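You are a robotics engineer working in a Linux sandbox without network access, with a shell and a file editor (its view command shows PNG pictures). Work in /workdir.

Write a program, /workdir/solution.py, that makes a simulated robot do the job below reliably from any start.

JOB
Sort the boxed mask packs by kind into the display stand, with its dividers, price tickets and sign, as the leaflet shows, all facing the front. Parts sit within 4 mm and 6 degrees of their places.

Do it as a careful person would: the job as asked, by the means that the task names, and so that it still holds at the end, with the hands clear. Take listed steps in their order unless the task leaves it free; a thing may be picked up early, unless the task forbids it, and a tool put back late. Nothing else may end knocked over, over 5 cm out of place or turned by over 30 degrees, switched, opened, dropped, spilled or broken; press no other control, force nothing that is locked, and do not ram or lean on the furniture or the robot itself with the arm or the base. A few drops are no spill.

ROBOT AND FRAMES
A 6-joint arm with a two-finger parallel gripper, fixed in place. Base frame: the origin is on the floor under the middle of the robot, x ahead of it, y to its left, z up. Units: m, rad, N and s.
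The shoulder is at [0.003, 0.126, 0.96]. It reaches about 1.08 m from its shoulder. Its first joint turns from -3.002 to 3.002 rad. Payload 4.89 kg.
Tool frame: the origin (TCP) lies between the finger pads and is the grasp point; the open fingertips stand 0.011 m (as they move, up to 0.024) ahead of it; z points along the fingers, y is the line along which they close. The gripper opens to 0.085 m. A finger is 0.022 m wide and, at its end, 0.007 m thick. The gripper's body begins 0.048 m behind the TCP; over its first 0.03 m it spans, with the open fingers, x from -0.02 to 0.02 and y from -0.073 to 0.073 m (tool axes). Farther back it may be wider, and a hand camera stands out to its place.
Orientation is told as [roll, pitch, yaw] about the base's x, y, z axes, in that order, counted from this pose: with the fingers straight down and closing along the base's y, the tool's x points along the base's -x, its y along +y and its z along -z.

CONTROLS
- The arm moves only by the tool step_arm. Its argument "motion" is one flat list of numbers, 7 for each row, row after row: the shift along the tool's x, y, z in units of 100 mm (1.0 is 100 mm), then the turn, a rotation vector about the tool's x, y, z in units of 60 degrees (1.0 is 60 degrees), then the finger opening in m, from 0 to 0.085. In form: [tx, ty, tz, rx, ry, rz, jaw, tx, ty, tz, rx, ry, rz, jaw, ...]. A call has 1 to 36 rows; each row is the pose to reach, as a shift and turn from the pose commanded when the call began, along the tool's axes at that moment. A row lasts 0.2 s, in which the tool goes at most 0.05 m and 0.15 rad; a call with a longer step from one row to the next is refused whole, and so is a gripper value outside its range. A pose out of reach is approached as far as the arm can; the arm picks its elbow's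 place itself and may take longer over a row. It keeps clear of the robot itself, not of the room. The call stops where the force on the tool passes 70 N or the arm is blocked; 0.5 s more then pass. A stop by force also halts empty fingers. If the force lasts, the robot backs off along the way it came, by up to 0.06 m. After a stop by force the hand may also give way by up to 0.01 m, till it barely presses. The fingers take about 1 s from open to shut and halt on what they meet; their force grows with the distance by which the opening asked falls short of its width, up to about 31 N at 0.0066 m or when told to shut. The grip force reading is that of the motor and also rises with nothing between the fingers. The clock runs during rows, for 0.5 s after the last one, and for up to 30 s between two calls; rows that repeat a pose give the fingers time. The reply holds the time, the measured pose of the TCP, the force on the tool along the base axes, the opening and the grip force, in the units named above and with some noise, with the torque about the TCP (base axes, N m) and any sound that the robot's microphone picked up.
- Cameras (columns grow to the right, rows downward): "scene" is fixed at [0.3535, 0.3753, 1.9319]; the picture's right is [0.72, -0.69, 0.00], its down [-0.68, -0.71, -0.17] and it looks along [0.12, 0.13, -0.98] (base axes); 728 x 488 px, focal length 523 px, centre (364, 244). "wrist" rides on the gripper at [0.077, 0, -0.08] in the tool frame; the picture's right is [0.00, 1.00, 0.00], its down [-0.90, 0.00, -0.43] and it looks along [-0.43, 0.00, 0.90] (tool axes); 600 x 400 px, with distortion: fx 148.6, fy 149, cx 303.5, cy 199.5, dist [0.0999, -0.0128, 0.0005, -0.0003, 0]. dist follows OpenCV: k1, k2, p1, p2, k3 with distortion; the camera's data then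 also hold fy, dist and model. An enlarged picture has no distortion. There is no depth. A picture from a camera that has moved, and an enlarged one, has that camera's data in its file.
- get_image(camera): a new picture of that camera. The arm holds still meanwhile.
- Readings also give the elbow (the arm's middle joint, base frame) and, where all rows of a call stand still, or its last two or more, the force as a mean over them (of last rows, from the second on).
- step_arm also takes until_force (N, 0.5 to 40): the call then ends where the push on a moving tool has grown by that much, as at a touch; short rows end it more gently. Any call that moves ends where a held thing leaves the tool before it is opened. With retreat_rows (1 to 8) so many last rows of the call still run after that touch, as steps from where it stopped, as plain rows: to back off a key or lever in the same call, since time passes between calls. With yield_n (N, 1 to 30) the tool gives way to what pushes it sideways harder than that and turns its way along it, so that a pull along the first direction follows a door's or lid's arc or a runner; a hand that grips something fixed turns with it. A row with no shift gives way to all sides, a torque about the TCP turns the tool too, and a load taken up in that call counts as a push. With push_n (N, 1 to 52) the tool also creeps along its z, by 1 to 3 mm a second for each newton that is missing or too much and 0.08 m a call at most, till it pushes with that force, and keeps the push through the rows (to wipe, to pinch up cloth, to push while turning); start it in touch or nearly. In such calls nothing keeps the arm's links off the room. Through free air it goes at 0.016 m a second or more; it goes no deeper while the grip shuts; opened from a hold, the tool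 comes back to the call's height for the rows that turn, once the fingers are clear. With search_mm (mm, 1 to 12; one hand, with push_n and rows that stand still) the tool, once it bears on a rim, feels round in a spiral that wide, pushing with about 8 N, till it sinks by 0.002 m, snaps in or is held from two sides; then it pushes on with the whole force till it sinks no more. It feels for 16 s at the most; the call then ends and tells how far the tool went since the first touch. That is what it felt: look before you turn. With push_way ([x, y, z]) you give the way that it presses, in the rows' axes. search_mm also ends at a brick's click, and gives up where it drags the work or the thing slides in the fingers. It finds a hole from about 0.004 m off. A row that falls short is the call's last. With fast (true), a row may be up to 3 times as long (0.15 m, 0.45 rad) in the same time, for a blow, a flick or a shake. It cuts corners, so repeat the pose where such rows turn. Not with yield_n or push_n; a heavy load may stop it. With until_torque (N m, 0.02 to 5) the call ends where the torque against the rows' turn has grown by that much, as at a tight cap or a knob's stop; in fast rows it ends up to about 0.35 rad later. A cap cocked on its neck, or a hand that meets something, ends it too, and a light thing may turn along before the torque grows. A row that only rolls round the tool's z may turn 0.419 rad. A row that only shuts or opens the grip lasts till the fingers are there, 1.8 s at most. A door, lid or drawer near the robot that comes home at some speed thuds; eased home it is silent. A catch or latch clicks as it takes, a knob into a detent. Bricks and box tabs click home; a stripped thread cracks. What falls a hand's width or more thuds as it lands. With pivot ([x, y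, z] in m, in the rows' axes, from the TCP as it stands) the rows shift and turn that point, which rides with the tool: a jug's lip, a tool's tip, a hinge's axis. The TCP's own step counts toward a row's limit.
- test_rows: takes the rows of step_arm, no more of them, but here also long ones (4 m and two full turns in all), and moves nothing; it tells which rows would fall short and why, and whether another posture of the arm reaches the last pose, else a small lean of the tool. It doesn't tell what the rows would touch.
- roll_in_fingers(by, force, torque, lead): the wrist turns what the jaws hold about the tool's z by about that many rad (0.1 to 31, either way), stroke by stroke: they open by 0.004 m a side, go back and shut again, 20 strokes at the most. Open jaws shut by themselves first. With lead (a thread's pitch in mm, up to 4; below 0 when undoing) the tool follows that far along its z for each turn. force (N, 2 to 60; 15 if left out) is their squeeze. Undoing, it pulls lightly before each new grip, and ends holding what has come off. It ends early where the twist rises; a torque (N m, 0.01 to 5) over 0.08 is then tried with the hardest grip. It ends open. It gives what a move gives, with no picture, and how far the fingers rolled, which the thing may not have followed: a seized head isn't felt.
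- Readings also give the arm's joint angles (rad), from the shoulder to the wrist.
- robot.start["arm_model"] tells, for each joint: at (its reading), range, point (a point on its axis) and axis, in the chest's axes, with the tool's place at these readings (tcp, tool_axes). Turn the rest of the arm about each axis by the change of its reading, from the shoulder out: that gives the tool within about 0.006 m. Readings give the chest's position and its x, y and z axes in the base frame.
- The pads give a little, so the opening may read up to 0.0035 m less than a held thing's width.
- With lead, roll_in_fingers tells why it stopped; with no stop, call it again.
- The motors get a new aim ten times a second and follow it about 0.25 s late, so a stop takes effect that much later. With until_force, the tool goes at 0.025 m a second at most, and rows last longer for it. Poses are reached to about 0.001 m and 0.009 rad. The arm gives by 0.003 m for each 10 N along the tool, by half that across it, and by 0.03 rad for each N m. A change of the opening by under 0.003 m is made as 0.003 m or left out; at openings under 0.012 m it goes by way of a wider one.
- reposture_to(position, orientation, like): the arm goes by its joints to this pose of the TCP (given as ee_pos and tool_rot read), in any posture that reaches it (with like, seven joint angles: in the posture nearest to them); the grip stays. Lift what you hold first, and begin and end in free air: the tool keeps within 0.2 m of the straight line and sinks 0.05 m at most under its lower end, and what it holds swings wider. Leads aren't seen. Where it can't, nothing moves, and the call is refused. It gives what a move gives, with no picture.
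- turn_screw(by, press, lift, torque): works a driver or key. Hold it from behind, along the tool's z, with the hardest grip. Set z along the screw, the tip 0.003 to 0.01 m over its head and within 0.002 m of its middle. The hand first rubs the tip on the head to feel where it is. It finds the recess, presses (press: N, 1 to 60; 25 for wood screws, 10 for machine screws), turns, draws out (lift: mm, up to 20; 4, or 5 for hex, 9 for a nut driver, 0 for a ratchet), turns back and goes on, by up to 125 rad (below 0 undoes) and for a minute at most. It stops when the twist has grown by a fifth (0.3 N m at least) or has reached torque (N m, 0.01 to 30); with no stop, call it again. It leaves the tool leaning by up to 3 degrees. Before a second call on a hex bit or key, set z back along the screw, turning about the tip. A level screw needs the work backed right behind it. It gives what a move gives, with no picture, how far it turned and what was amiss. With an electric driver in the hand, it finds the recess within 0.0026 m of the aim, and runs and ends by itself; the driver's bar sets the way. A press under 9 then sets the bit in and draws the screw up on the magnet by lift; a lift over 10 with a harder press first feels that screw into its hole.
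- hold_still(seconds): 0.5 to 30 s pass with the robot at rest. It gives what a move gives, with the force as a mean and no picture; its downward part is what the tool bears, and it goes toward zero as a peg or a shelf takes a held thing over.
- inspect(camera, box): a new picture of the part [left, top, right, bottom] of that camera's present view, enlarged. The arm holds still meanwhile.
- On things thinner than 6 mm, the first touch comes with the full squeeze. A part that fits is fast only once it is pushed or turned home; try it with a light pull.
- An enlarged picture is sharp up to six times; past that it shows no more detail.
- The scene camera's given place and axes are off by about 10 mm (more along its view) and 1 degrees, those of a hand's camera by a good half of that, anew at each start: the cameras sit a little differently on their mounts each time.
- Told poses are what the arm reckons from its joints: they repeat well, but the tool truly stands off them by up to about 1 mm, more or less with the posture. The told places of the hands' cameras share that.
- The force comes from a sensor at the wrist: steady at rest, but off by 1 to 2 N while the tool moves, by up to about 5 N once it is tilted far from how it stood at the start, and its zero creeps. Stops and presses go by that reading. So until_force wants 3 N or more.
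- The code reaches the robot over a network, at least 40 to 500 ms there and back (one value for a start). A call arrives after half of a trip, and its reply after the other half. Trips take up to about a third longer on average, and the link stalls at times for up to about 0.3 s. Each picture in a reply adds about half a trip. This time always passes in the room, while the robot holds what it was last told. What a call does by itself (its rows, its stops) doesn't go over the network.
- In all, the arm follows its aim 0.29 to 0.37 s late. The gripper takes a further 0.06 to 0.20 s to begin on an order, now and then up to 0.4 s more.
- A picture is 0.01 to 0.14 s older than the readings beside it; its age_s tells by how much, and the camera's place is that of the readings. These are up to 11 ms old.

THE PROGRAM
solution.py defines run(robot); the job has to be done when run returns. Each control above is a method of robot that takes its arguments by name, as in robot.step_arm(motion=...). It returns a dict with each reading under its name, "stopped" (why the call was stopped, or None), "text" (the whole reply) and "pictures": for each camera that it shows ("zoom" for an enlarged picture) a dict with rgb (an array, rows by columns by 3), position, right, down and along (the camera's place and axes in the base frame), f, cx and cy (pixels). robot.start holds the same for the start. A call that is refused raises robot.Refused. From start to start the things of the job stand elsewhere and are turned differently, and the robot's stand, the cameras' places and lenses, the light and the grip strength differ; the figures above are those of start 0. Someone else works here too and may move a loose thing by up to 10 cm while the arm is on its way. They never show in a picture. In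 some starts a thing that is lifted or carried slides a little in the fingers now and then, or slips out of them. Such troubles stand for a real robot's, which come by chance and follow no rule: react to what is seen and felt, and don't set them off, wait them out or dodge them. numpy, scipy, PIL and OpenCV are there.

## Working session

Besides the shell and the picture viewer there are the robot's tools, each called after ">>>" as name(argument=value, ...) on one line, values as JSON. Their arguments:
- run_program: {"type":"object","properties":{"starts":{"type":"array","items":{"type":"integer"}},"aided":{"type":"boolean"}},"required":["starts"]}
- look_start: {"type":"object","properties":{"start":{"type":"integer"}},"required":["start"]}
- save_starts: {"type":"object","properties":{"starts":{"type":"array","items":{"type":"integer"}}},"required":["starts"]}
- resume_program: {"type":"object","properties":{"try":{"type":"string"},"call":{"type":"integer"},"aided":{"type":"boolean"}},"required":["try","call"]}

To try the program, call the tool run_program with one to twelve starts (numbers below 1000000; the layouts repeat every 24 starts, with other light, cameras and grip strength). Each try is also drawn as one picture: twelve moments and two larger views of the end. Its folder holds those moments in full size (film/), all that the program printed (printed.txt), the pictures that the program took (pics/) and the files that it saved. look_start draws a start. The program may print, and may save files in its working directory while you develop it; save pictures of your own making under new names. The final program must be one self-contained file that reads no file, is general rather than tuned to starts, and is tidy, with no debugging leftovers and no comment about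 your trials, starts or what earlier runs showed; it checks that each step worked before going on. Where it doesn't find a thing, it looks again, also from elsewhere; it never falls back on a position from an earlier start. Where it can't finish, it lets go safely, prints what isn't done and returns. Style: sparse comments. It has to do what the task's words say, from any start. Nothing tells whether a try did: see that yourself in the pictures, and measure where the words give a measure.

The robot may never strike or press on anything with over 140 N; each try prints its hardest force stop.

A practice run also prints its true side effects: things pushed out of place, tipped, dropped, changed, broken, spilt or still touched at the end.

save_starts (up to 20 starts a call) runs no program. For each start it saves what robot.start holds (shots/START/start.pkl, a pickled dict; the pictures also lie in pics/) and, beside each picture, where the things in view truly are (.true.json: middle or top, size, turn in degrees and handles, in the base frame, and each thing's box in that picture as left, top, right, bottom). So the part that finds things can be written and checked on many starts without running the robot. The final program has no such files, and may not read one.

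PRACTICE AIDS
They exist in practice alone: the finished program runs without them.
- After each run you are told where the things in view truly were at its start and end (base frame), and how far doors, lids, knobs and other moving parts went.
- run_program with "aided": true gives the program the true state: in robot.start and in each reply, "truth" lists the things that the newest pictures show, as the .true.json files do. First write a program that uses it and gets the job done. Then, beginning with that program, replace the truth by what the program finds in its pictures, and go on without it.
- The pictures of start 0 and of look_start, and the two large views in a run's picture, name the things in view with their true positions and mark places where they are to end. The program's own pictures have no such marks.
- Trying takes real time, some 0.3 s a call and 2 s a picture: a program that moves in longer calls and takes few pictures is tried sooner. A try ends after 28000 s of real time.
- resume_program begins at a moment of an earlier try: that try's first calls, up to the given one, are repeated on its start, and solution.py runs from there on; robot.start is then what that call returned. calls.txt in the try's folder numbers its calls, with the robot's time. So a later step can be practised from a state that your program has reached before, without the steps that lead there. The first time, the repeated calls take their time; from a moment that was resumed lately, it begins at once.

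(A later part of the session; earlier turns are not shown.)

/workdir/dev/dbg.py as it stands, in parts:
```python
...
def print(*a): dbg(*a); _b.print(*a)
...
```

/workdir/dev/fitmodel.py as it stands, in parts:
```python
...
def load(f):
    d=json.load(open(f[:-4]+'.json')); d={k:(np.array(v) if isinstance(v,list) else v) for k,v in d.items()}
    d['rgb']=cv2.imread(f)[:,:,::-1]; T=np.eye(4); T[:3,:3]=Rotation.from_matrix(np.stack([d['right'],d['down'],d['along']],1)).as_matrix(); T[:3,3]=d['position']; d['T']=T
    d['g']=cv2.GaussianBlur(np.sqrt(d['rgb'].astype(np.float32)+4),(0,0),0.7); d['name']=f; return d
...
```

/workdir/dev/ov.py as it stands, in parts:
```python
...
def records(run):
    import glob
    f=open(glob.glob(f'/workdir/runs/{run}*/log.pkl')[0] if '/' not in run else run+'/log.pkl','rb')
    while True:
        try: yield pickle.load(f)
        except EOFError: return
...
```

View /workdir/tmp/a.png

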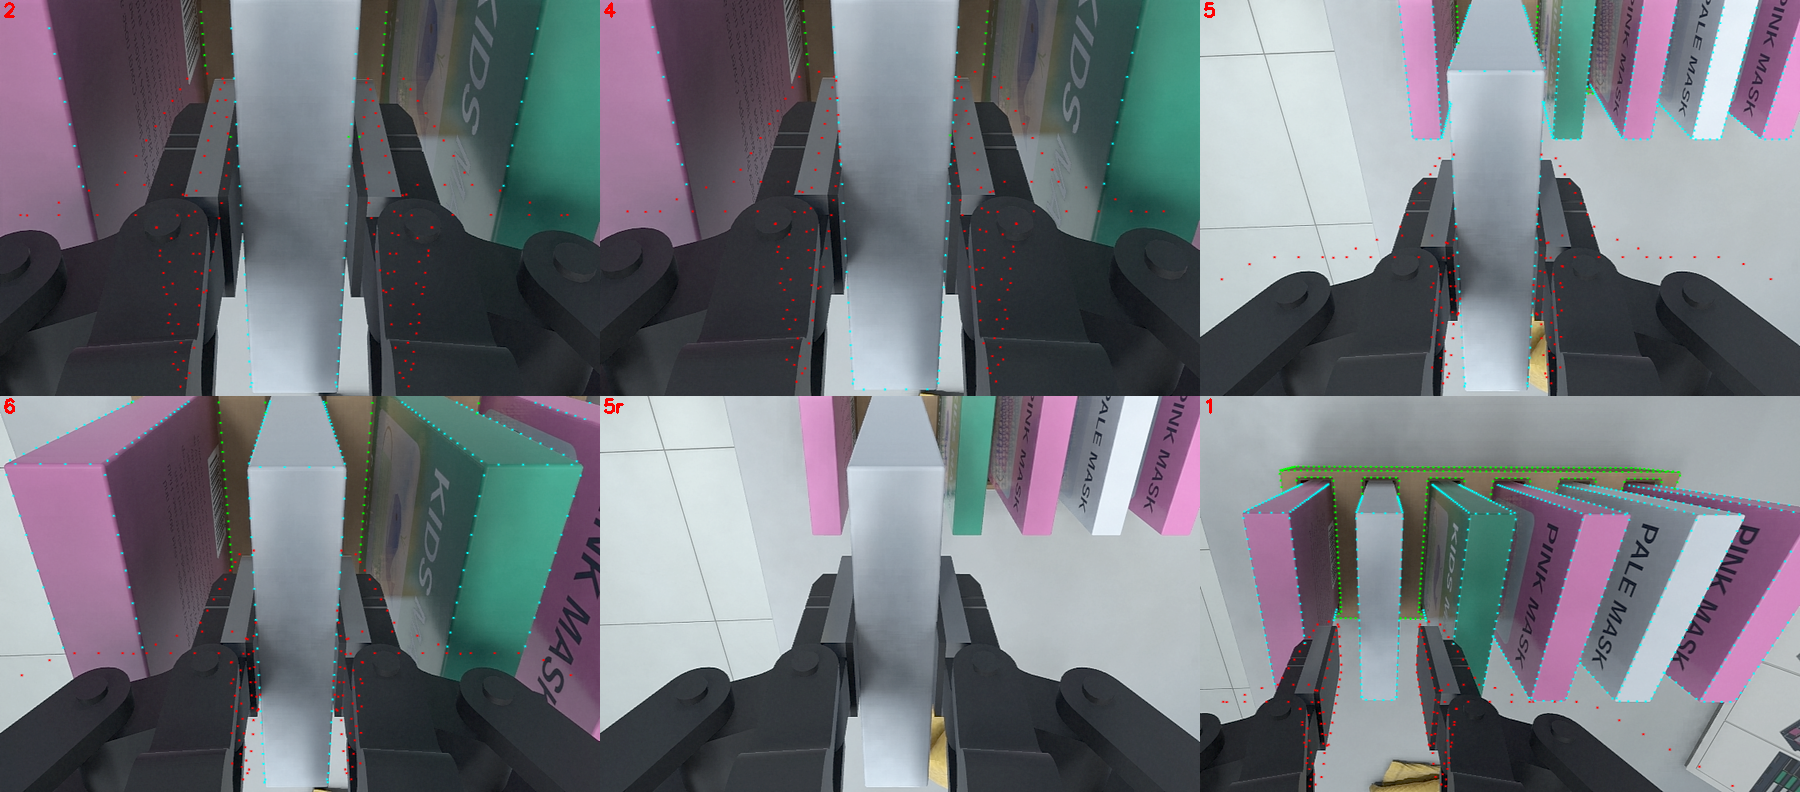

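```bash
cd /workdir; python dev/ov.py 012 tmp/a.png 3 1 88 90 91b 74 75 79; python -c "
import json
for t in json.load(open('shots/1/pics/000_scene.true.json'))['things'][:10]: print({k:v for k,v in t.items() if k!='box'})" | cut -c1-200; python - <<'E'
exec(open('/workdir/dev/ov.py').read().split("if __name__")[0])
for r in records('012'):
    if r[0]=='call' and r[1] in (231,232,233,281,283,284,285) and 'truth' in r[4]: print(r[1],[t for t in r[4]['truth'] if 'sign' in str(t) or 'black' in str(t)])
E
```

```text
{'name': 'mask display stand', 'centre': [0.521, 0.551, 0.835], 'size': [0.413, 0.182, 0.19], 'yaw': -45.0, 'tilt': 0, 'foot_top_z': [0.74, 0.93]}
{'name': 'lane divider', 'centre': [0.301, 0.493, 0.803], 'size': [0.003, 0.095, 0.113], 'yaw': -132.0, 'tilt': 0, 'foot_top_z': [0.747, 0.86]}
{'name': 'lane divider', 'centre': [0.39, 0.413, 0.803], 'size': [0.003, 0.095, 0.113], 'yaw': -132.0, 'tilt': 0, 'foot_top_z': [0.747, 0.86]}
{'name': 'lane divider', 'centre': [0.48, 0.333, 0.803], 'size': [0.003, 0.095, 0.113], 'yaw': -132.0, 'tilt': 0, 'foot_top_z': [0.747, 0.86]}
{'name': 'black price ticket', 'centre': [0.399, 0.354, 0.769], 'size': [0.056, 0.003, 0.044], 'yaw': -42.0, 'tilt': 0, 'foot_top_z': [0.747, 0.791]}
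{'name': 'green price ticket', 'centre': [0.264, 0.474, 0.769], 'size': [0.056, 0.003, 0.044], 'yaw': -42.0, 'tilt': 0, 'foot_top_z': [0.747, 0.791]}
{'name': 'white price ticket', 'centre': [0.466, 0.295, 0.769], 'size': [0.056, 0.003, 0.044], 'yaw': -42.0, 'tilt': 0, 'foot_top_z': [0.747, 0.791]}
{'name': 'pink price ticket', 'centre': [0.331, 0.414, 0.769], 'size': [0.056, 0.003, 0.044], 'yaw': -42.0, 'tilt': 0, 'foot_top_z': [0.747, 0.791]}
{'name': 'mask sign', 'centre': [0.416, 0.441, 0.791], 'size': [0.2, 0.004, 0.085], 'yaw': -42.0, 'tilt': 0, 'foot_top_z': [0.749, 0.834]}
{'name': 'boxed kids mask pack', 'centre': [0.189, 0.623, 0.811], 'size': [0.094, 0.018, 0.135], 'yaw': -31.0, 'tilt': 0, 'foot_top_z': [0.744, 0.879]}
231 [{'name': 'black price ticket', 'centre': [0.355, 0.601, 0.772], 'size': [0.056, 0.003, 0.044], 'yaw': -45.0, 'tilt': 1, 'foot_top_z': [0.75, 0.794]}, {'name': 'mask sign', 'centre': [0.415, 0.441, 0.791], 'size': [0.2, 0.004, 0.085], 'yaw': -45.0, 'tilt': 0, 'foot_top_z': [0.749, 0.834]}]
232 [{'name': 'black price ticket', 'centre': [0.355, 0.601, 0.772], 'size': [0.056, 0.003, 0.044], 'yaw': -45.0, 'tilt': 0, 'foot_top_z': [0.75, 0.794]}, {'name': 'mask sign', 'centre': [0.415, 0.441, 0.791], 'size': [0.2, 0.004, 0.085], 'yaw': -45.0, 'tilt': 0, 'foot_top_z': [0.749, 0.834]}]
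233 [{'name': 'black price ticket', 'centre': [0.355, 0.601, 0.772], 'size': [0.056, 0.003, 0.044], 'yaw': -45.0, 'tilt': 0, 'foot_top_z': [0.75, 0.794]}, {'name': 'mask sign', 'centre': [0.415, 0.441, 0.791], 'size': [0.2, 0.004, 0.085], 'yaw': -45.0, 'tilt': 0, 'foot_top_z': [0.749, 0.834]}]
281 [{'name': 'black price ticket', 'centre': [0.355, 0.601, 0.772], 'size': [0.056, 0.003, 0.044], 'yaw': -45.0, 'tilt': 0, 'foot_top_z': [0.75, 0.794]}, {'name': 'mask sign', 'centre': [0.573, 0.607, 0.978], 'size': [0.2, 0.004, 0.085], 'yaw': -46.0, 'tilt': 1, 'foot_top_z': [0.934, 1.023]}]
283 [{'name': 'black price ticket', 'centre': [0.355, 0.601, 0.772], 'size': [0.056, 0.003, 0.044], 'yaw': -45.0, 'tilt': 0, 'foot_top_z': [0.75, 0.794]}, {'name': 'mask sign', 'centre': [0.575, 0.605, 0.973], 'size': [0.2, 0.004, 0.085], 'yaw': -45.0, 'tilt': 0, 'foot_top_z': [0.93, 1.016]}]
284 [{'name': 'black price ticket', 'centre': [0.355, 0.601, 0.772], 'size': [0.056, 0.003, 0.044], 'yaw': -45.0, 'tilt': 0, 'foot_top_z': [0.75, 0.794]}, {'name': 'mask sign', 'centre': [0.575, 0.606, 0.972], 'size': [0.2, 0.004, 0.085], 'yaw': -45.0, 'tilt': 0, 'foot_top_z': [0.93, 1.015]}]
285 [{'name': 'black price ticket', 'centre': [0.355, 0.601, 0.772], 'size': [0.056, 0.003, 0.044], 'yaw': -45.0, 'tilt': 0, 'foot_top_z': [0.75, 0.794]}, {'name': 'mask sign', 'centre': [0.575, 0.606, 0.972], 'size': [0.2, 0.004, 0.085], 'yaw': -45.0, 'tilt': 0, 'foot_top_z': [0.93, 1.015]}]
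```

View /workdir/tmp/a.png

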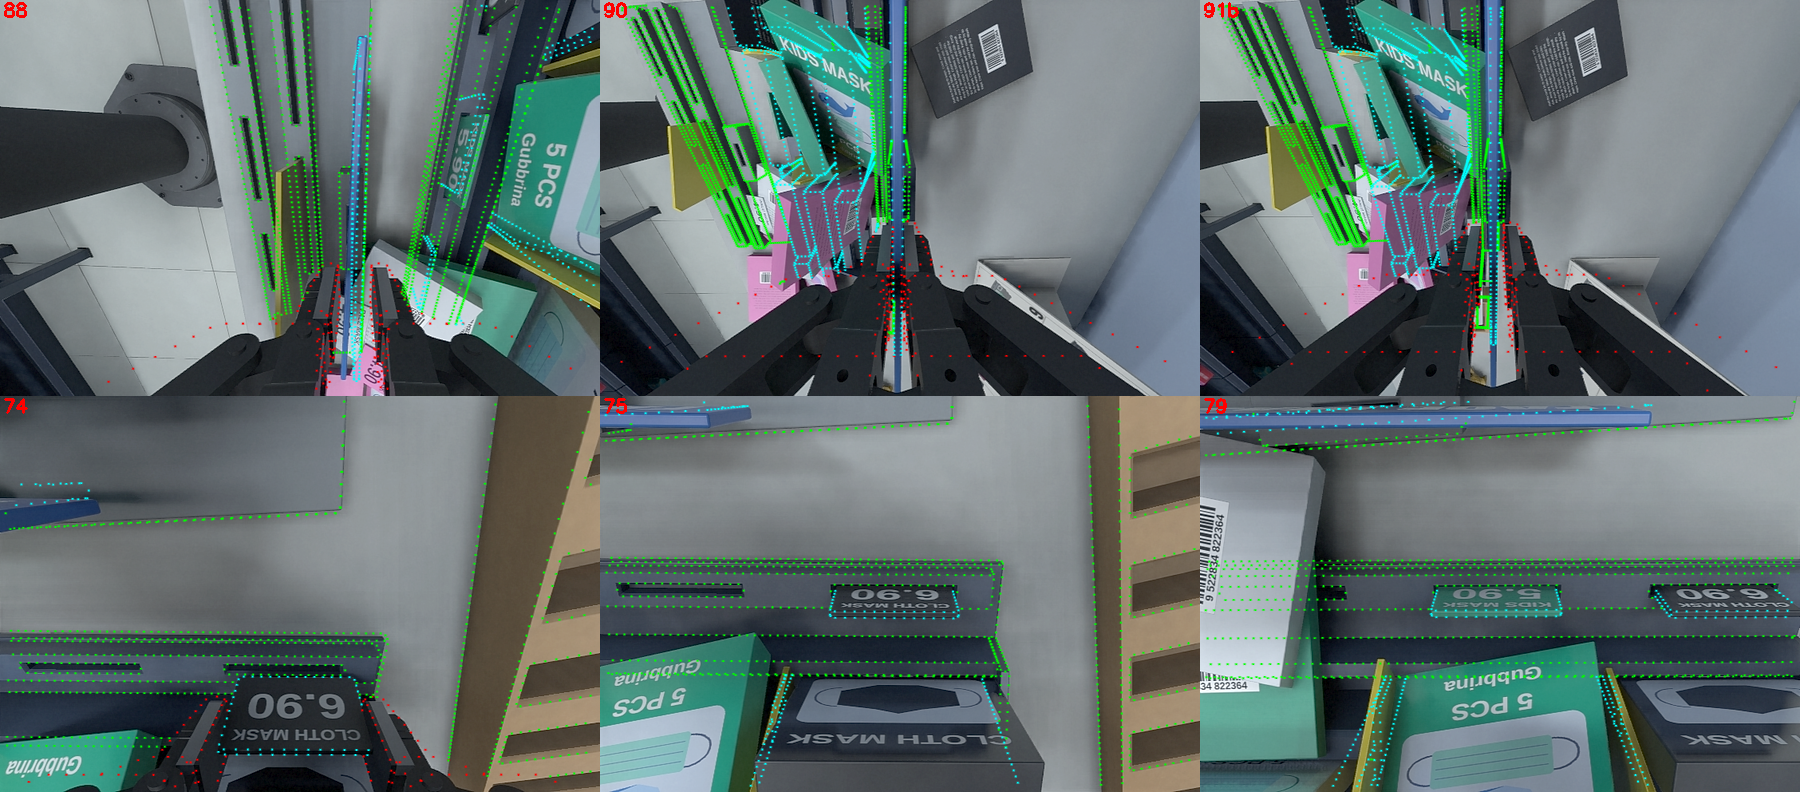

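```bash
cd /workdir; ls; ls dev; wc -l dev/*.py; cat dev/build.sh; cat dev/p1_geo.py
```

```text
__pycache__
dev
pics
runs
shots
solution.py
start0
tmp
build.sh
dbg.py
fitmodel.py
geo.py
layouts.pkl
ov.py
p1_geo.py
p2_see.py
p3_arm.py
p4_job.py
q.npy
t_paint.py
t_plan.py
t_scene.py
t_why.py
x_grip.py
   51 dev/dbg.py
  113 dev/fitmodel.py
   75 dev/geo.py
   39 dev/ov.py
  226 dev/p1_geo.py
  290 dev/p2_see.py
  143 dev/p3_arm.py
  222 dev/p4_job.py
   17 dev/t_paint.py
   23 dev/t_plan.py
   29 dev/t_scene.py
   27 dev/t_why.py
   13 dev/x_grip.py
 1268 total
#!/bin/bash
cd /workdir; cat dev/p1_geo.py dev/p2_see.py dev/p3_arm.py dev/p4_job.py > solution.py
for x in "$@"; do [ "$x" = debug ] && x=dev/dbg.py; cat $x >> solution.py; done
python -m py_compile solution.py && wc -l solution.py
"""Fills the mask display stand in the order of its leaflet."""
import functools
import itertools

import cv2
import numpy as np
from scipy.ndimage import gaussian_filter1d
from scipy.optimize import least_squares
from scipy.spatial.transform import Rotation

MM = 0.001
DEG = np.pi / 180
TABLE = 0.74
KINDS = ("cloth", "kids", "pale", "pink")
LANE = 102.1
POCKETS = ((-35, 8), (3, 30), (41, 52))

inv = np.linalg.inv
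norm = np.linalg.norm


# Geometry

def pose(shift=(0, 0, 0), turn=(0, 0, 0)):
    T = np.eye(4)
    T[:3, :3] = Rotation.from_rotvec(turn).as_matrix()
    T[:3, 3] = shift
    return T


def spot(x=0, y=0, z=0, yaw=0):
    """A pose from millimetres and a turn about z."""
    return pose(np.array([x, y, z]) * MM, (0, 0, yaw))


def twist(T):
    return np.r_[T[:3, 3], Rotation.from_matrix(T[:3, :3]).as_rotvec()]


def apply(T, points):
    return np.asarray(points) @ T[:3, :3].T + T[:3, 3]


def raised(T, height):
    return pose((0, 0, height)) @ T


def yaw_of(T):
    return np.arctan2(-T[0, 1], T[1, 1])


def level(T, height=TABLE):
    return pose((T[0, 3], T[1, 3], height), (0, 0, yaw_of(T)))


def rect(x0, x1, y0, y1, z):
    return [(x0, y0, z), (x1, y0, z), (x1, y1, z), (x0, y1, z)]


class Shape:
    """Convex solids and the edges that show on them; given in mm, kept in m."""

    def __init__(self):
        self.solids, self.faces, self.edges = [], [], []

    def outline(self, ring):
        ring = np.array(ring) * MM
        self.edges += list(zip(ring, np.roll(ring, -1, 0)))
        return self

    def loft(self, *rings):
        for ring in rings:
            self.outline(ring)
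        rings = np.array(rings, float) * MM
        faces = [rings[0], rings[-1]]
        for a, b in zip(rings, rings[1:]):
            faces += [np.array([a[i - 1], a[i], b[i], b[i - 1]]) for i in range(len(a))]
            self.edges += list(zip(a, b))
        planes = []
        for face in faces:
            n = np.cross(face, np.roll(face, -1, 0)).sum(0)
            n *= np.sign(n @ (face.mean(0) - rings.mean((0, 1)))) / norm(n)
            planes.append([*n, -n @ face.mean(0)])
        self.solids.append(np.array(planes))
        self.faces += faces
        return self

    def box(self, x0, x1, y0, y1, z0, z1):
        return self.loft(rect(x0, x1, y0, y1, z0), rect(x0, x1, y0, y1, z1))

    def along_x(self, x0, x1, profile):
        return self.loft(*[[(x, y, z) for y, z in profile] for x in (x0, x1)])

    def along_y(self, y0, y1, profile):
        return self.loft(*[[(x, y, z) for x, z in profile] for y in (y0, y1)])

    def corners(self):
        return np.unique(np.concatenate(self.faces), axis=0)

    def edge_points(self):
        """Points every few mm along the edges, with the edges' directions."""
        points, directions = [], []
        for a, b in self.edges:
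            count = max(1, int(norm(b - a) / (4 * MM)))
            points += [a + (b - a) * (i + 0.5) / count for i in range(count)]
            directions += [(b - a) / norm(b - a)] * count
        return np.array(points), np.array(directions)

    def face_points(self):
        rng, points = np.random.default_rng(0), []
        for face in self.faces:
            for b, c in zip(face[1:], face[2:]):
                area = np.cross(b - face[0], c - face[0]) * (1, 1, 3)
                count = rng.poisson(norm(area) / (12 * MM) ** 2)
                points.append(rng.dirichlet((1, 1, 1), count) @ [face[0], b, c])
        return np.concatenate(points)

    def points(self):
        return np.r_[self.edge_points[0], self.face_points]

    def hides(self, eye, points):
        out = np.zeros(len(points), bool)
        for planes in self.solids:
            a = planes[:, :3] @ eye + planes[:, 3] + 0.3 * MM
            b = points @ planes[:, :3].T + planes[:, 3] + 0.3 * MM
            t = a / np.where(a == b, 1e-12, a - b)
            enter = np.where(a > 0, np.where(b < 0, t, 2.0), 0.0).max(1)
            leave = np.where((a <= 0) & (b > 0), t, 1.0).min(1)
            out |= enter < leave
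        return out

    def gap(self, points):
        """Least distance of the points from the solids, below zero inside."""
        return min((points @ s[:, :3].T + s[:, 3]).max(1).min(initial=1.0) for s in self.solids)


def stand_shape():
    s = Shape().box(-206.5, 206.5, -90.7, 90.7, 0, 8)
    for side in (-1, 1):
        s.along_x(side * 202.8, side * 206.5, [(-54, 8), (60, 8), (60, 100), (-54, 52)])
    s.along_x(-202.8, 202.8, [(-54, 8), (-45.5, 8), (-45.5, 39), (-47.4, 42), (-54, 42)])
    s.along_x(-202.8, 202.8, [(60, 8), (51.5, 8), (51.5, 83), (53.4, 86), (60, 86)])
    for lane in range(4):
        x0 = max((lane - 2) * LANE + 2.1, -202.8)
        x1 = min((lane - 1) * LANE - 2.1, 202.8)
        for y, floor in POCKETS[:2]:
            s.loft(rect(x0, x1, y + 10.5, y + 27.5, floor), rect(x0, x1, y + 10.5, y + 27.5, floor + 45),
                   rect(x0 + 2, x1 - 2, y + 12.4, y + 25.6, floor + 48.2))
            s.box(x0, x1, y + 27.5, y + 48.5, 8, floor + 22)
        x = (lane - 1.5) * LANE
        s.outline(rect(x - 30.2, x + 30.2, -84.1, -77.9, 21))
    s.box(-200.3, 200.3, -89, -73, 8, 21)
    return s.box(-24, 24, 74, 90, 8, 190).outline(rect(-16.3, 16.3, 77.3, 86.7, 190))


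def rack_shape():
    s = Shape().box(-180.6, 180.6, -50.4, 50.4, 0, 2)
    s.box(-175, 175, -46.8, -29.2, 2, 16.8).box(-175, 175, -8.8, 8.8, 2, 24.8)
    for x in (-135, -45, 45, 135):
        s.outline(rect(x - 30.7, x + 30.7, -41.4, -34.6, 16.8))
    for x in (-120, 0, 120):
        s.outline(rect(x - 50.2, x + 50.2, -3.5, 3.5, 24.8))
    return s.box(-40, 40, 29.3, 46.7, 2, 33.3)


def tray_shape():
    s = Shape().box(-55, 55, -130, 130, 0, 42)
    for y in np.arange(-2.5, 3) * 43:
        s.outline(rect(-51, 51, y - 12.2, y + 12.2, 42))
    return s


@functools.lru_cache(None)
def finger_shape(opening_mm):
    s, half = Shape(), opening_mm / 2
    tip = fingertip(opening_mm * MM) / MM
    for side in (-1, 1):
        def ring(width, inner, outer, z):
            return rect(-width, width, side * inner, side * outer, z)
        s.loft(ring(11, half, half + 7, tip), ring(11, half, half + 13, tip - 37))
        s.loft(ring(14, half + 1, half + 13, tip - 37), ring(14, half + 1, half + 30, tip - 49))
        s.loft(ring(20, half + 2, half + 30, tip - 49), ring(20, 5, 70, -62))
    return s.box(-20, 20, -73, 73, -78, -62).box(-20, 20, -42, 42, -62, -48)


def fingertip(opening):
    """How far the fingertips stand ahead of the TCP."""
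    return np.sqrt(0.0575 ** 2 - (opening / 2 - 0.0055) ** 2) - 0.033


STAND, RACK, TRAY = stand_shape(), rack_shape(), tray_shape()
PACK = Shape().box(-46.8, 46.8, -8.8, 8.8, 0, 135)
DIVIDER = Shape().along_y(-1.5, 1.5, [(-47.4, 0), (47.4, 0), (47.4, 108.3), (40, 113), (-47.4, 70)])
TICKET = Shape().box(-27.8, 27.8, -1.4, 1.4, 0, 43.8)
SIGN = Shape().box(-100, 100, -1.9, 1.9, 25.8, 84.8).box(-13, 13, -1.9, 1.9, 0, 25.8)
PALM = Shape().box(-38, 38, -70, 70, -95, -78).box(-42, 42, -45, 45, -190, -95)
PALM.box(38, 102, -22, 22, -118, -68)


class Thing:
    """A shape whose pose is kept relative to whatever carries it. Its front is its -y side."""

    def __init__(self, name, shape, paint, parent=None, local=np.eye(4)):
        self.name, self.shape, self.paint = name, shape, paint
        self.parent, self.local = parent, local

    @property
    def T(self):
        return self.local if self.parent is None else self.parent.T @ self.local

    @T.setter
    def T(self, T):
        self.local = T if self.parent is None else inv(self.parent.T) @ T

    @property
    def corners(self):
        return apply(self.T, self.shape.corners)

    def move_to(self, parent):
        T = self.T
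        self.parent = parent
        self.T = T
```

```bash
cd /workdir; cat dev/p2_see.py
```

```text
# Seeing

# Log colour against the table's: brightness, red over green, blue over green.
PAINTS = {
    "table": (0, 0, 0), "stand": (-0.85, -0.11, 0.19), "rack": (-0.35, -0.02, 0.03),
    "wood": (-0.55, 0.27, -0.3), "divider": (-0.4, 0.08, -0.7), "sign": (-0.45, -0.3, 0.35),
    "cloth": (-0.88, 0.01, 0.03), "kids": (-0.35, -0.62, -0.18), "pale": (0.15, 0, 0.04),
    "pink": (-0.05, 0.55, 0.35),
}


def log_colour(rgb):
    r, g, b = np.moveaxis(np.log(np.asarray(rgb, np.float32) + 8), -1, 0)
    return np.stack([(r + g + b) / 3, r - g, b - g], -1)


def camera_pose(picture):
    axes = np.stack([picture["right"], picture["down"], picture["along"]], 1)
    return pose(picture["position"], Rotation.from_matrix(axes).as_rotvec())


class View:
    """An undistorted picture, with the things that may hide something in it."""

    def __init__(self, picture, things, mount=np.eye(4)):
        self.rgb, self.things = picture["rgb"], things
        self.f, self.centre = picture["f"], np.array([picture["cx"], picture["cy"]]) - 0.5
        self.size = np.array(self.rgb.shape[1::-1])
        self.told = camera_pose(picture)
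        self.T = self.told @ mount
        self.smooth = cv2.GaussianBlur(np.sqrt(self.rgb.astype(np.float32) + 4), (0, 0), 0.7)

    def project(self, points, T=np.eye(4)):
        p = apply(inv(self.T) @ T, points)
        return self.f * p[..., :2] / np.maximum(p[..., 2:], 1e-3) + self.centre

    def unhidden(self, points, things=None):
        free = np.ones(len(points), bool)
        for thing in self.things if things is None else things:
            back = inv(thing.T)
            free[free] = ~thing.shape.hides(apply(back, self.T[:3, 3]), apply(back, points[free]))
        return free

    def shows(self, points, things=None):
        uv = self.project(points)
        seen = ((uv > 5) & (uv < self.size - 6)).all(1)
        seen[seen] = self.unhidden(points[seen], things)
        return seen

    def sample(self, image, uv):
        flat = uv.reshape(len(uv), -1, 2).astype(np.float32)
        values = cv2.remap(image, flat, None, cv2.INTER_LINEAR, borderMode=cv2.BORDER_REPLICATE)
        return values.reshape(uv.shape[:-1] + image.shape[2:])

    def blind(self):
        """The picture's border and what the gripper covers."""
        mask = np.pad(np.zeros(self.size[::-1] - 2, np.uint8), 1, constant_values=1)
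        for thing in self.things:
            for face in thing.shape.faces if thing.paint is None else ():
                cv2.fillConvexPoly(mask, np.clip(self.project(face, thing.T), -5000, 5000).astype(np.int32), 1)
        return mask > 0

    def colours(self):
        colours = log_colour(cv2.GaussianBlur(self.rgb, (0, 0), 1))
        colours[self.blind] = np.median(colours[~self.blind], 0)
        return colours

    def edge_peaks(self, uv, normals, reach):
        """Offsets along the normals, and the strength of the edge that lies at each."""
        offsets = np.arange(-np.ceil(reach) - 1, np.ceil(reach) + 1.1, 0.5)
        across = offsets[:, None, None] * normals[:, None, None]
        along = np.arange(-3, 4, 1.5)[:, None] * (normals[:, ::-1] * (1, -1))[:, None, None]
        strip = self.sample(self.smooth, uv[:, None, None] + across + along).mean(2)
        slope = norm(strip[:, 2:] - strip[:, :-2], axis=2)
        a, b, c = slope[:, :-2], slope[:, 1:-1], slope[:, 2:]
        peak = (b >= a) & (b > c) & (b > 0.2)
        exact = offsets[2:-2] + np.where(peak, 0.25 * (a - c) / np.minimum(a - 2 * b + c, -1e-6), 0)
        return exact, np.where(peak, b / (b + 0.5), 0)

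    def nearest_edges(self, uv, normals, reach):
        offsets, strength = self.edge_peaks(uv, normals, reach)
        merit = strength * np.exp(-2 * (offsets / reach) ** 2)
        rows, best = np.arange(len(uv)), merit.argmax(1)
        return offsets[rows, best], strength[rows, best]


def paint_cost(colours, paint):
    """How unlike the paint the colours are, from 0 to 1."""
    spread = 0.08 + 0.3 * norm(PAINTS[paint][1:])
    off = (colours - np.float32(PAINTS[paint])) / np.float32((0.25 if paint == "table" else 0.35, spread, spread))
    off = np.einsum("...i,...i", off, off)
    return off / (off + 2)


def paint_patches(view, group, count):
    """Points that show on the table beside a holder, on it and on its parts, in its frame."""
    rng, holder = np.random.default_rng(0), group[0]
    low, high = holder.shape.corners.min(0), holder.shape.corners.max(0)
    rim = np.c_[rng.uniform(low[:2] - 0.02, high[:2] + 0.02, (1500, 2)), np.zeros(1500)]
    rim = rim[((rim < low - 0.004) | (rim > high + 0.004))[:, :2].any(1)]
    patches = [("table", apply(holder.T, rim))]
    for thing in group:
        points = apply(thing.T, thing.shape.face_points)
        patches.append((thing.paint, points[points[:, 2] > TABLE + MM]))
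    patches = [(paint, points[view.unhidden(points, group)]) for paint, points in patches]
    total = sum(len(points) ** 0.7 for _, points in patches)
    return [(paint, apply(inv(holder.T), rng.permutation(points)[:1 + int(count * len(points) ** 0.7 / total)]))
            for paint, points in patches if len(points)]


def colour_misfit(view, patches, places, yaw):
    total = 0
    for paint, points in patches:
        uv = view.project(places[:, None] + apply(spot(yaw=yaw), points))
        u, v = np.moveaxis(np.clip(uv + 0.5, 0, view.size - 1).astype(int), -1, 0)
        colours, blind = view.colours[v, u], view.blind[v, u]
        if paint == "table":
            table = np.median(colours, 1, keepdims=True)
        off_table = paint_cost(colours - table, "table")
        costs = [off_table if paint == "table" else (paint_cost(colours - table, option) + 1 - off_table) / 2
                 for option in (KINDS if paint == "any" else [paint])]
        total += np.min([np.where(blind, 0.5, cost).sum(1) for cost in costs], 0)
    return total / sum(len(points) for _, points in patches)


def sweep_colours(view, group, radius, swing):
    """Shifts and turns a holder to where the picture's colours suit it best; gives the misfit."""
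    holder = group[0]
    for step, turn, count in ((0.012, 6 * DEG, 160), (0.005, 2 * DEG, 500), (0.0015, 0.7 * DEG, 800)):
        patches = paint_patches(view, group, count)
        steps = np.arange(-round(radius / step), round(radius / step) + 1) * step
        places = holder.T[:3, 3] + [(x, y, 0) for x in steps for y in steps if np.hypot(x, y) < radius + step]
        found = []
        for yaw in yaw_of(holder.T) + np.arange(-round(swing / turn), round(swing / turn) + 1) * turn:
            misfit = colour_misfit(view, patches, places, yaw)
            found.append((misfit.min(), yaw, *places[misfit.argmin()]))
        misfit, yaw, *place = min(found)
        holder.T = pose(place, (0, 0, yaw))
        radius, swing = 4 * step, 2 * turn
    return misfit


def wood_spots(view, centre):
    """The two places on the table round which most wood shows."""
    steps = np.arange(-0.7, 0.7, 0.004)
    grid = np.stack(np.meshgrid(centre[0] + steps, centre[1] + steps, [TABLE + 0.03]), -1)[:, :, 0]
    colours = view.sample(view.colours, view.project(grid))
    colours -= np.median(colours[100:-100, 100:-100], (0, 1))
    wood = (np.abs(colours[..., 1] - 0.3) < 0.11) & (np.abs(colours[..., 2] + 0.33) < 0.14)
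    density = cv2.GaussianBlur(wood.astype(np.float32), (0, 0), 16)
    for _ in range(2):
        best = grid.reshape(-1, 3)[density.argmax()]
        density[norm(grid - best, axis=2) < 0.25] = 0
        yield best - (0, 0, 0.03)


def edge_probes(view, group, frame):
    """The group's edge points that show, in the given frame, and their normals in the picture."""
    points = np.concatenate([apply(t.T, t.shape.edge_points[0]) for t in group])
    directions = np.concatenate([t.shape.edge_points[1] @ t.T[:3, :3].T for t in group])
    seen = view.shows(points)
    points, directions = points[seen], directions[seen]
    run = view.project(points + MM * directions) - view.project(points)
    length = norm(run, axis=1)
    keep = length > 0.2 * np.median(length) if len(length) else []
    return apply(inv(frame), points[keep]), (run[:, ::-1] * (1, -1) / length[:, None])[keep]


def edge_rates(view, frame, points, normals):
    """Pixels across each edge for a unit of each of the frame's six motions."""
    uv = view.project(points, frame)
    moved = [view.project(points, frame @ pose(d[:3], d[3:])) for d in 1e-5 * np.eye(6)]
    return uv, np.stack([((m - uv) * normals).sum(1) * 1e5 for m in moved], 1)


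def best_step(view, uv, normals, rates, sweep):
    """The motion on a grid that lays the most probes on edges."""
    share = (rates ** 2 / (rates ** 2).sum(0).clip(1e-9))[:, sweep > 0].sum(1)
    rows = np.random.default_rng(0).choice(len(uv), 300, p=share / share.sum())
    uv, normals, rates = uv[rows], normals[rows], rates[rows]
    counts = np.ceil(sweep * np.percentile(np.abs(rates), 90, axis=0) / 1.5)
    coarse = max(1, (np.prod(2 * counts + 1) / 1e5) ** (1 / (sweep > 0).sum()))
    counts = np.ceil(counts / coarse).astype(int)
    grid = np.array(list(itertools.product(*[np.arange(-n, n + 1) * s / max(n, 1) for n, s in zip(counts, sweep)])))
    reach = min(np.ceil((np.abs(rates) @ sweep).max()) + 2, 120)
    response = gaussian_filter1d(view.edge_peaks(uv, normals, reach)[1], 2.2 * coarse, axis=1)
    middle, rows = response.shape[1] // 2, np.arange(len(uv))
    score = np.concatenate([
        response[rows, np.clip(2 * part @ rates.T + middle + 0.5, 0, 2 * middle).astype(int)].sum(1)
        for part in np.array_split(grid, len(grid) // 5000 + 1)])
    return grid[(score * (1 - 0.02 * ((grid / sweep.clip(1e-9)) ** 2).sum(1))).argmax()]


def align(view, group, sweep, slack, pivot=(0, 0, 0)):
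    """Moves group[0] so that the group's edges lie on the picture's; gives the share that do.

    sweep (how far to search) and slack (how far to trust the old pose) are in mm and degrees,
    along and about the thing's own axes at the pivot.
    """
    units = np.repeat((MM, DEG), 3)
    sweep, slack = units * sweep, units * slack
    thing, start = group[0], group[0].T @ pose(pivot)
    points, normals = edge_probes(view, group, start)
    if len(points) < 12:
        return 0.0
    uv, rates = edge_rates(view, start, points, normals)
    step = best_step(view, uv, normals, rates, sweep)
    thing.T = start @ pose(step[:3], step[3:]) @ inv(pose(pivot))
    points, normals = edge_probes(view, group, thing.T @ pose(pivot))
    if len(points) < 12:
        return 0.0
    free = slack > 0
    for reach in (4, 3, 2.5, 2, 2):
        uv, rates = edge_rates(view, start @ pose(step[:3], step[3:]), points, normals)
        offsets, strength = view.nearest_edges(uv, normals, reach)
        weighted = rates[:, free].T * strength / (1 + (3 * offsets / reach) ** 2)
        prior = slack[free] ** -2
        step[free] += np.linalg.solve(weighted @ rates[:, free] + np.diag(prior),
                                      weighted @ offsets - prior * step[free])
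    thing.T = start @ pose(step[:3], step[3:]) @ inv(pose(pivot))
    weights = rates[:, sweep > 0] ** 2
    return float((((strength > 0) & (np.abs(offsets) < 1.5)) @ weights / weights.sum(0).clip(1e-9)).min())


def sighting(view, group):
    """Where the edges of a holder, already aligned, lie in a picture."""
    points, normals = edge_probes(view, group, group[0].T)
    uv = view.project(points, group[0].T)
    offsets, strength = view.nearest_edges(uv, normals, 2)
    found = strength > 0.3
    return view, group[0], points[found], normals[found], (uv + offsets[:, None] * normals)[found]


def calibrate(sightings):
    """The camera's error on its mount that, with the holders on the table, explains the sightings."""
    holders = list(dict.fromkeys(holder for _, holder, *_ in sightings))
    starts = [holder.T for holder in holders]

    def errors(q):
        for holder, start, (x, y, yaw) in zip(holders, starts, q[6:].reshape(-1, 3)):
            holder.T = start @ pose((x, y, 0), (0, 0, yaw))
        out = []
        for view, holder, points, normals, uv in sightings:
            view.T = view.told @ pose(q[:3], q[3:6])
            out.append(((view.project(points, holder.T) - uv) * normals).sum(1))
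        return out

    q = least_squares(lambda q: np.concatenate([*errors(q), q[:6] / 0.004]), np.zeros(6 + 3 * len(holders)),
                      loss="soft_l1", f_scale=0.7, x_scale=MM).x
    return pose(q[:3], q[3:6]), [np.median(np.abs(error)) for error in errors(q)]


def face_patch(view, part, xs, ys, zs):
    """Log colours on a grid of a part's points, given in mm; NaN where they are hidden."""
    grid = np.stack(np.meshgrid(xs, ys, zs), -1).reshape(-1, 3)
    points = apply(part.T, grid * MM)
    colours = view.sample(log_colour(view.rgb), view.project(points))
    colours[~view.shows(points)] = np.nan
    return colours.reshape(len(ys), len(xs), len(zs), 3)


def base_colour(view, part):
    x, y, top = part.shape.corners.max(0) / MM
    xs = np.linspace(-0.8 * x, 0.8 * x, 30)
    if part.shape is PACK:
        return np.nanmedian(face_patch(view, part, xs, np.linspace(-5, 5, 5), [top]), (0, 1, 2))
    return np.nanmedian(face_patch(view, part, xs, [-y], top - np.arange(2, 30)), (0, 1, 2))


def title_contrast(view, part):
    """How bold the print is across the upper part of the side that faces the camera."""
    x, y, top = part.shape.corners.max(0) / MM
    side = np.sign(apply(inv(part.T), view.T[:3, 3])[1])
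    light = face_patch(view, part, np.arange(-0.75 * x, 0.75 * x, 0.5), [side * y], top - np.arange(8, 22, 0.5))[0, ..., 0]
    detail = gaussian_filter1d(light, 1, axis=0) - gaussian_filter1d(light, 10, axis=0)
    return np.nanpercentile(np.sqrt(np.mean(detail ** 2, 0)), 70)


def name_kinds(parts, colours):
    """Deals the parts out evenly among the kinds."""
    share = len(parts) // len(KINDS)
    left = dict(zip(parts, colours))
    for kind, measure in (("kids", (0, -1, 0)), ("pink", (0, 1, 1)), ("cloth", (-1, 0, 0)), ("pale", (1, 0, 0))):
        for part in sorted(left, key=lambda part: left[part] @ measure)[-share:]:
            part.paint = kind
            del left[part]
```

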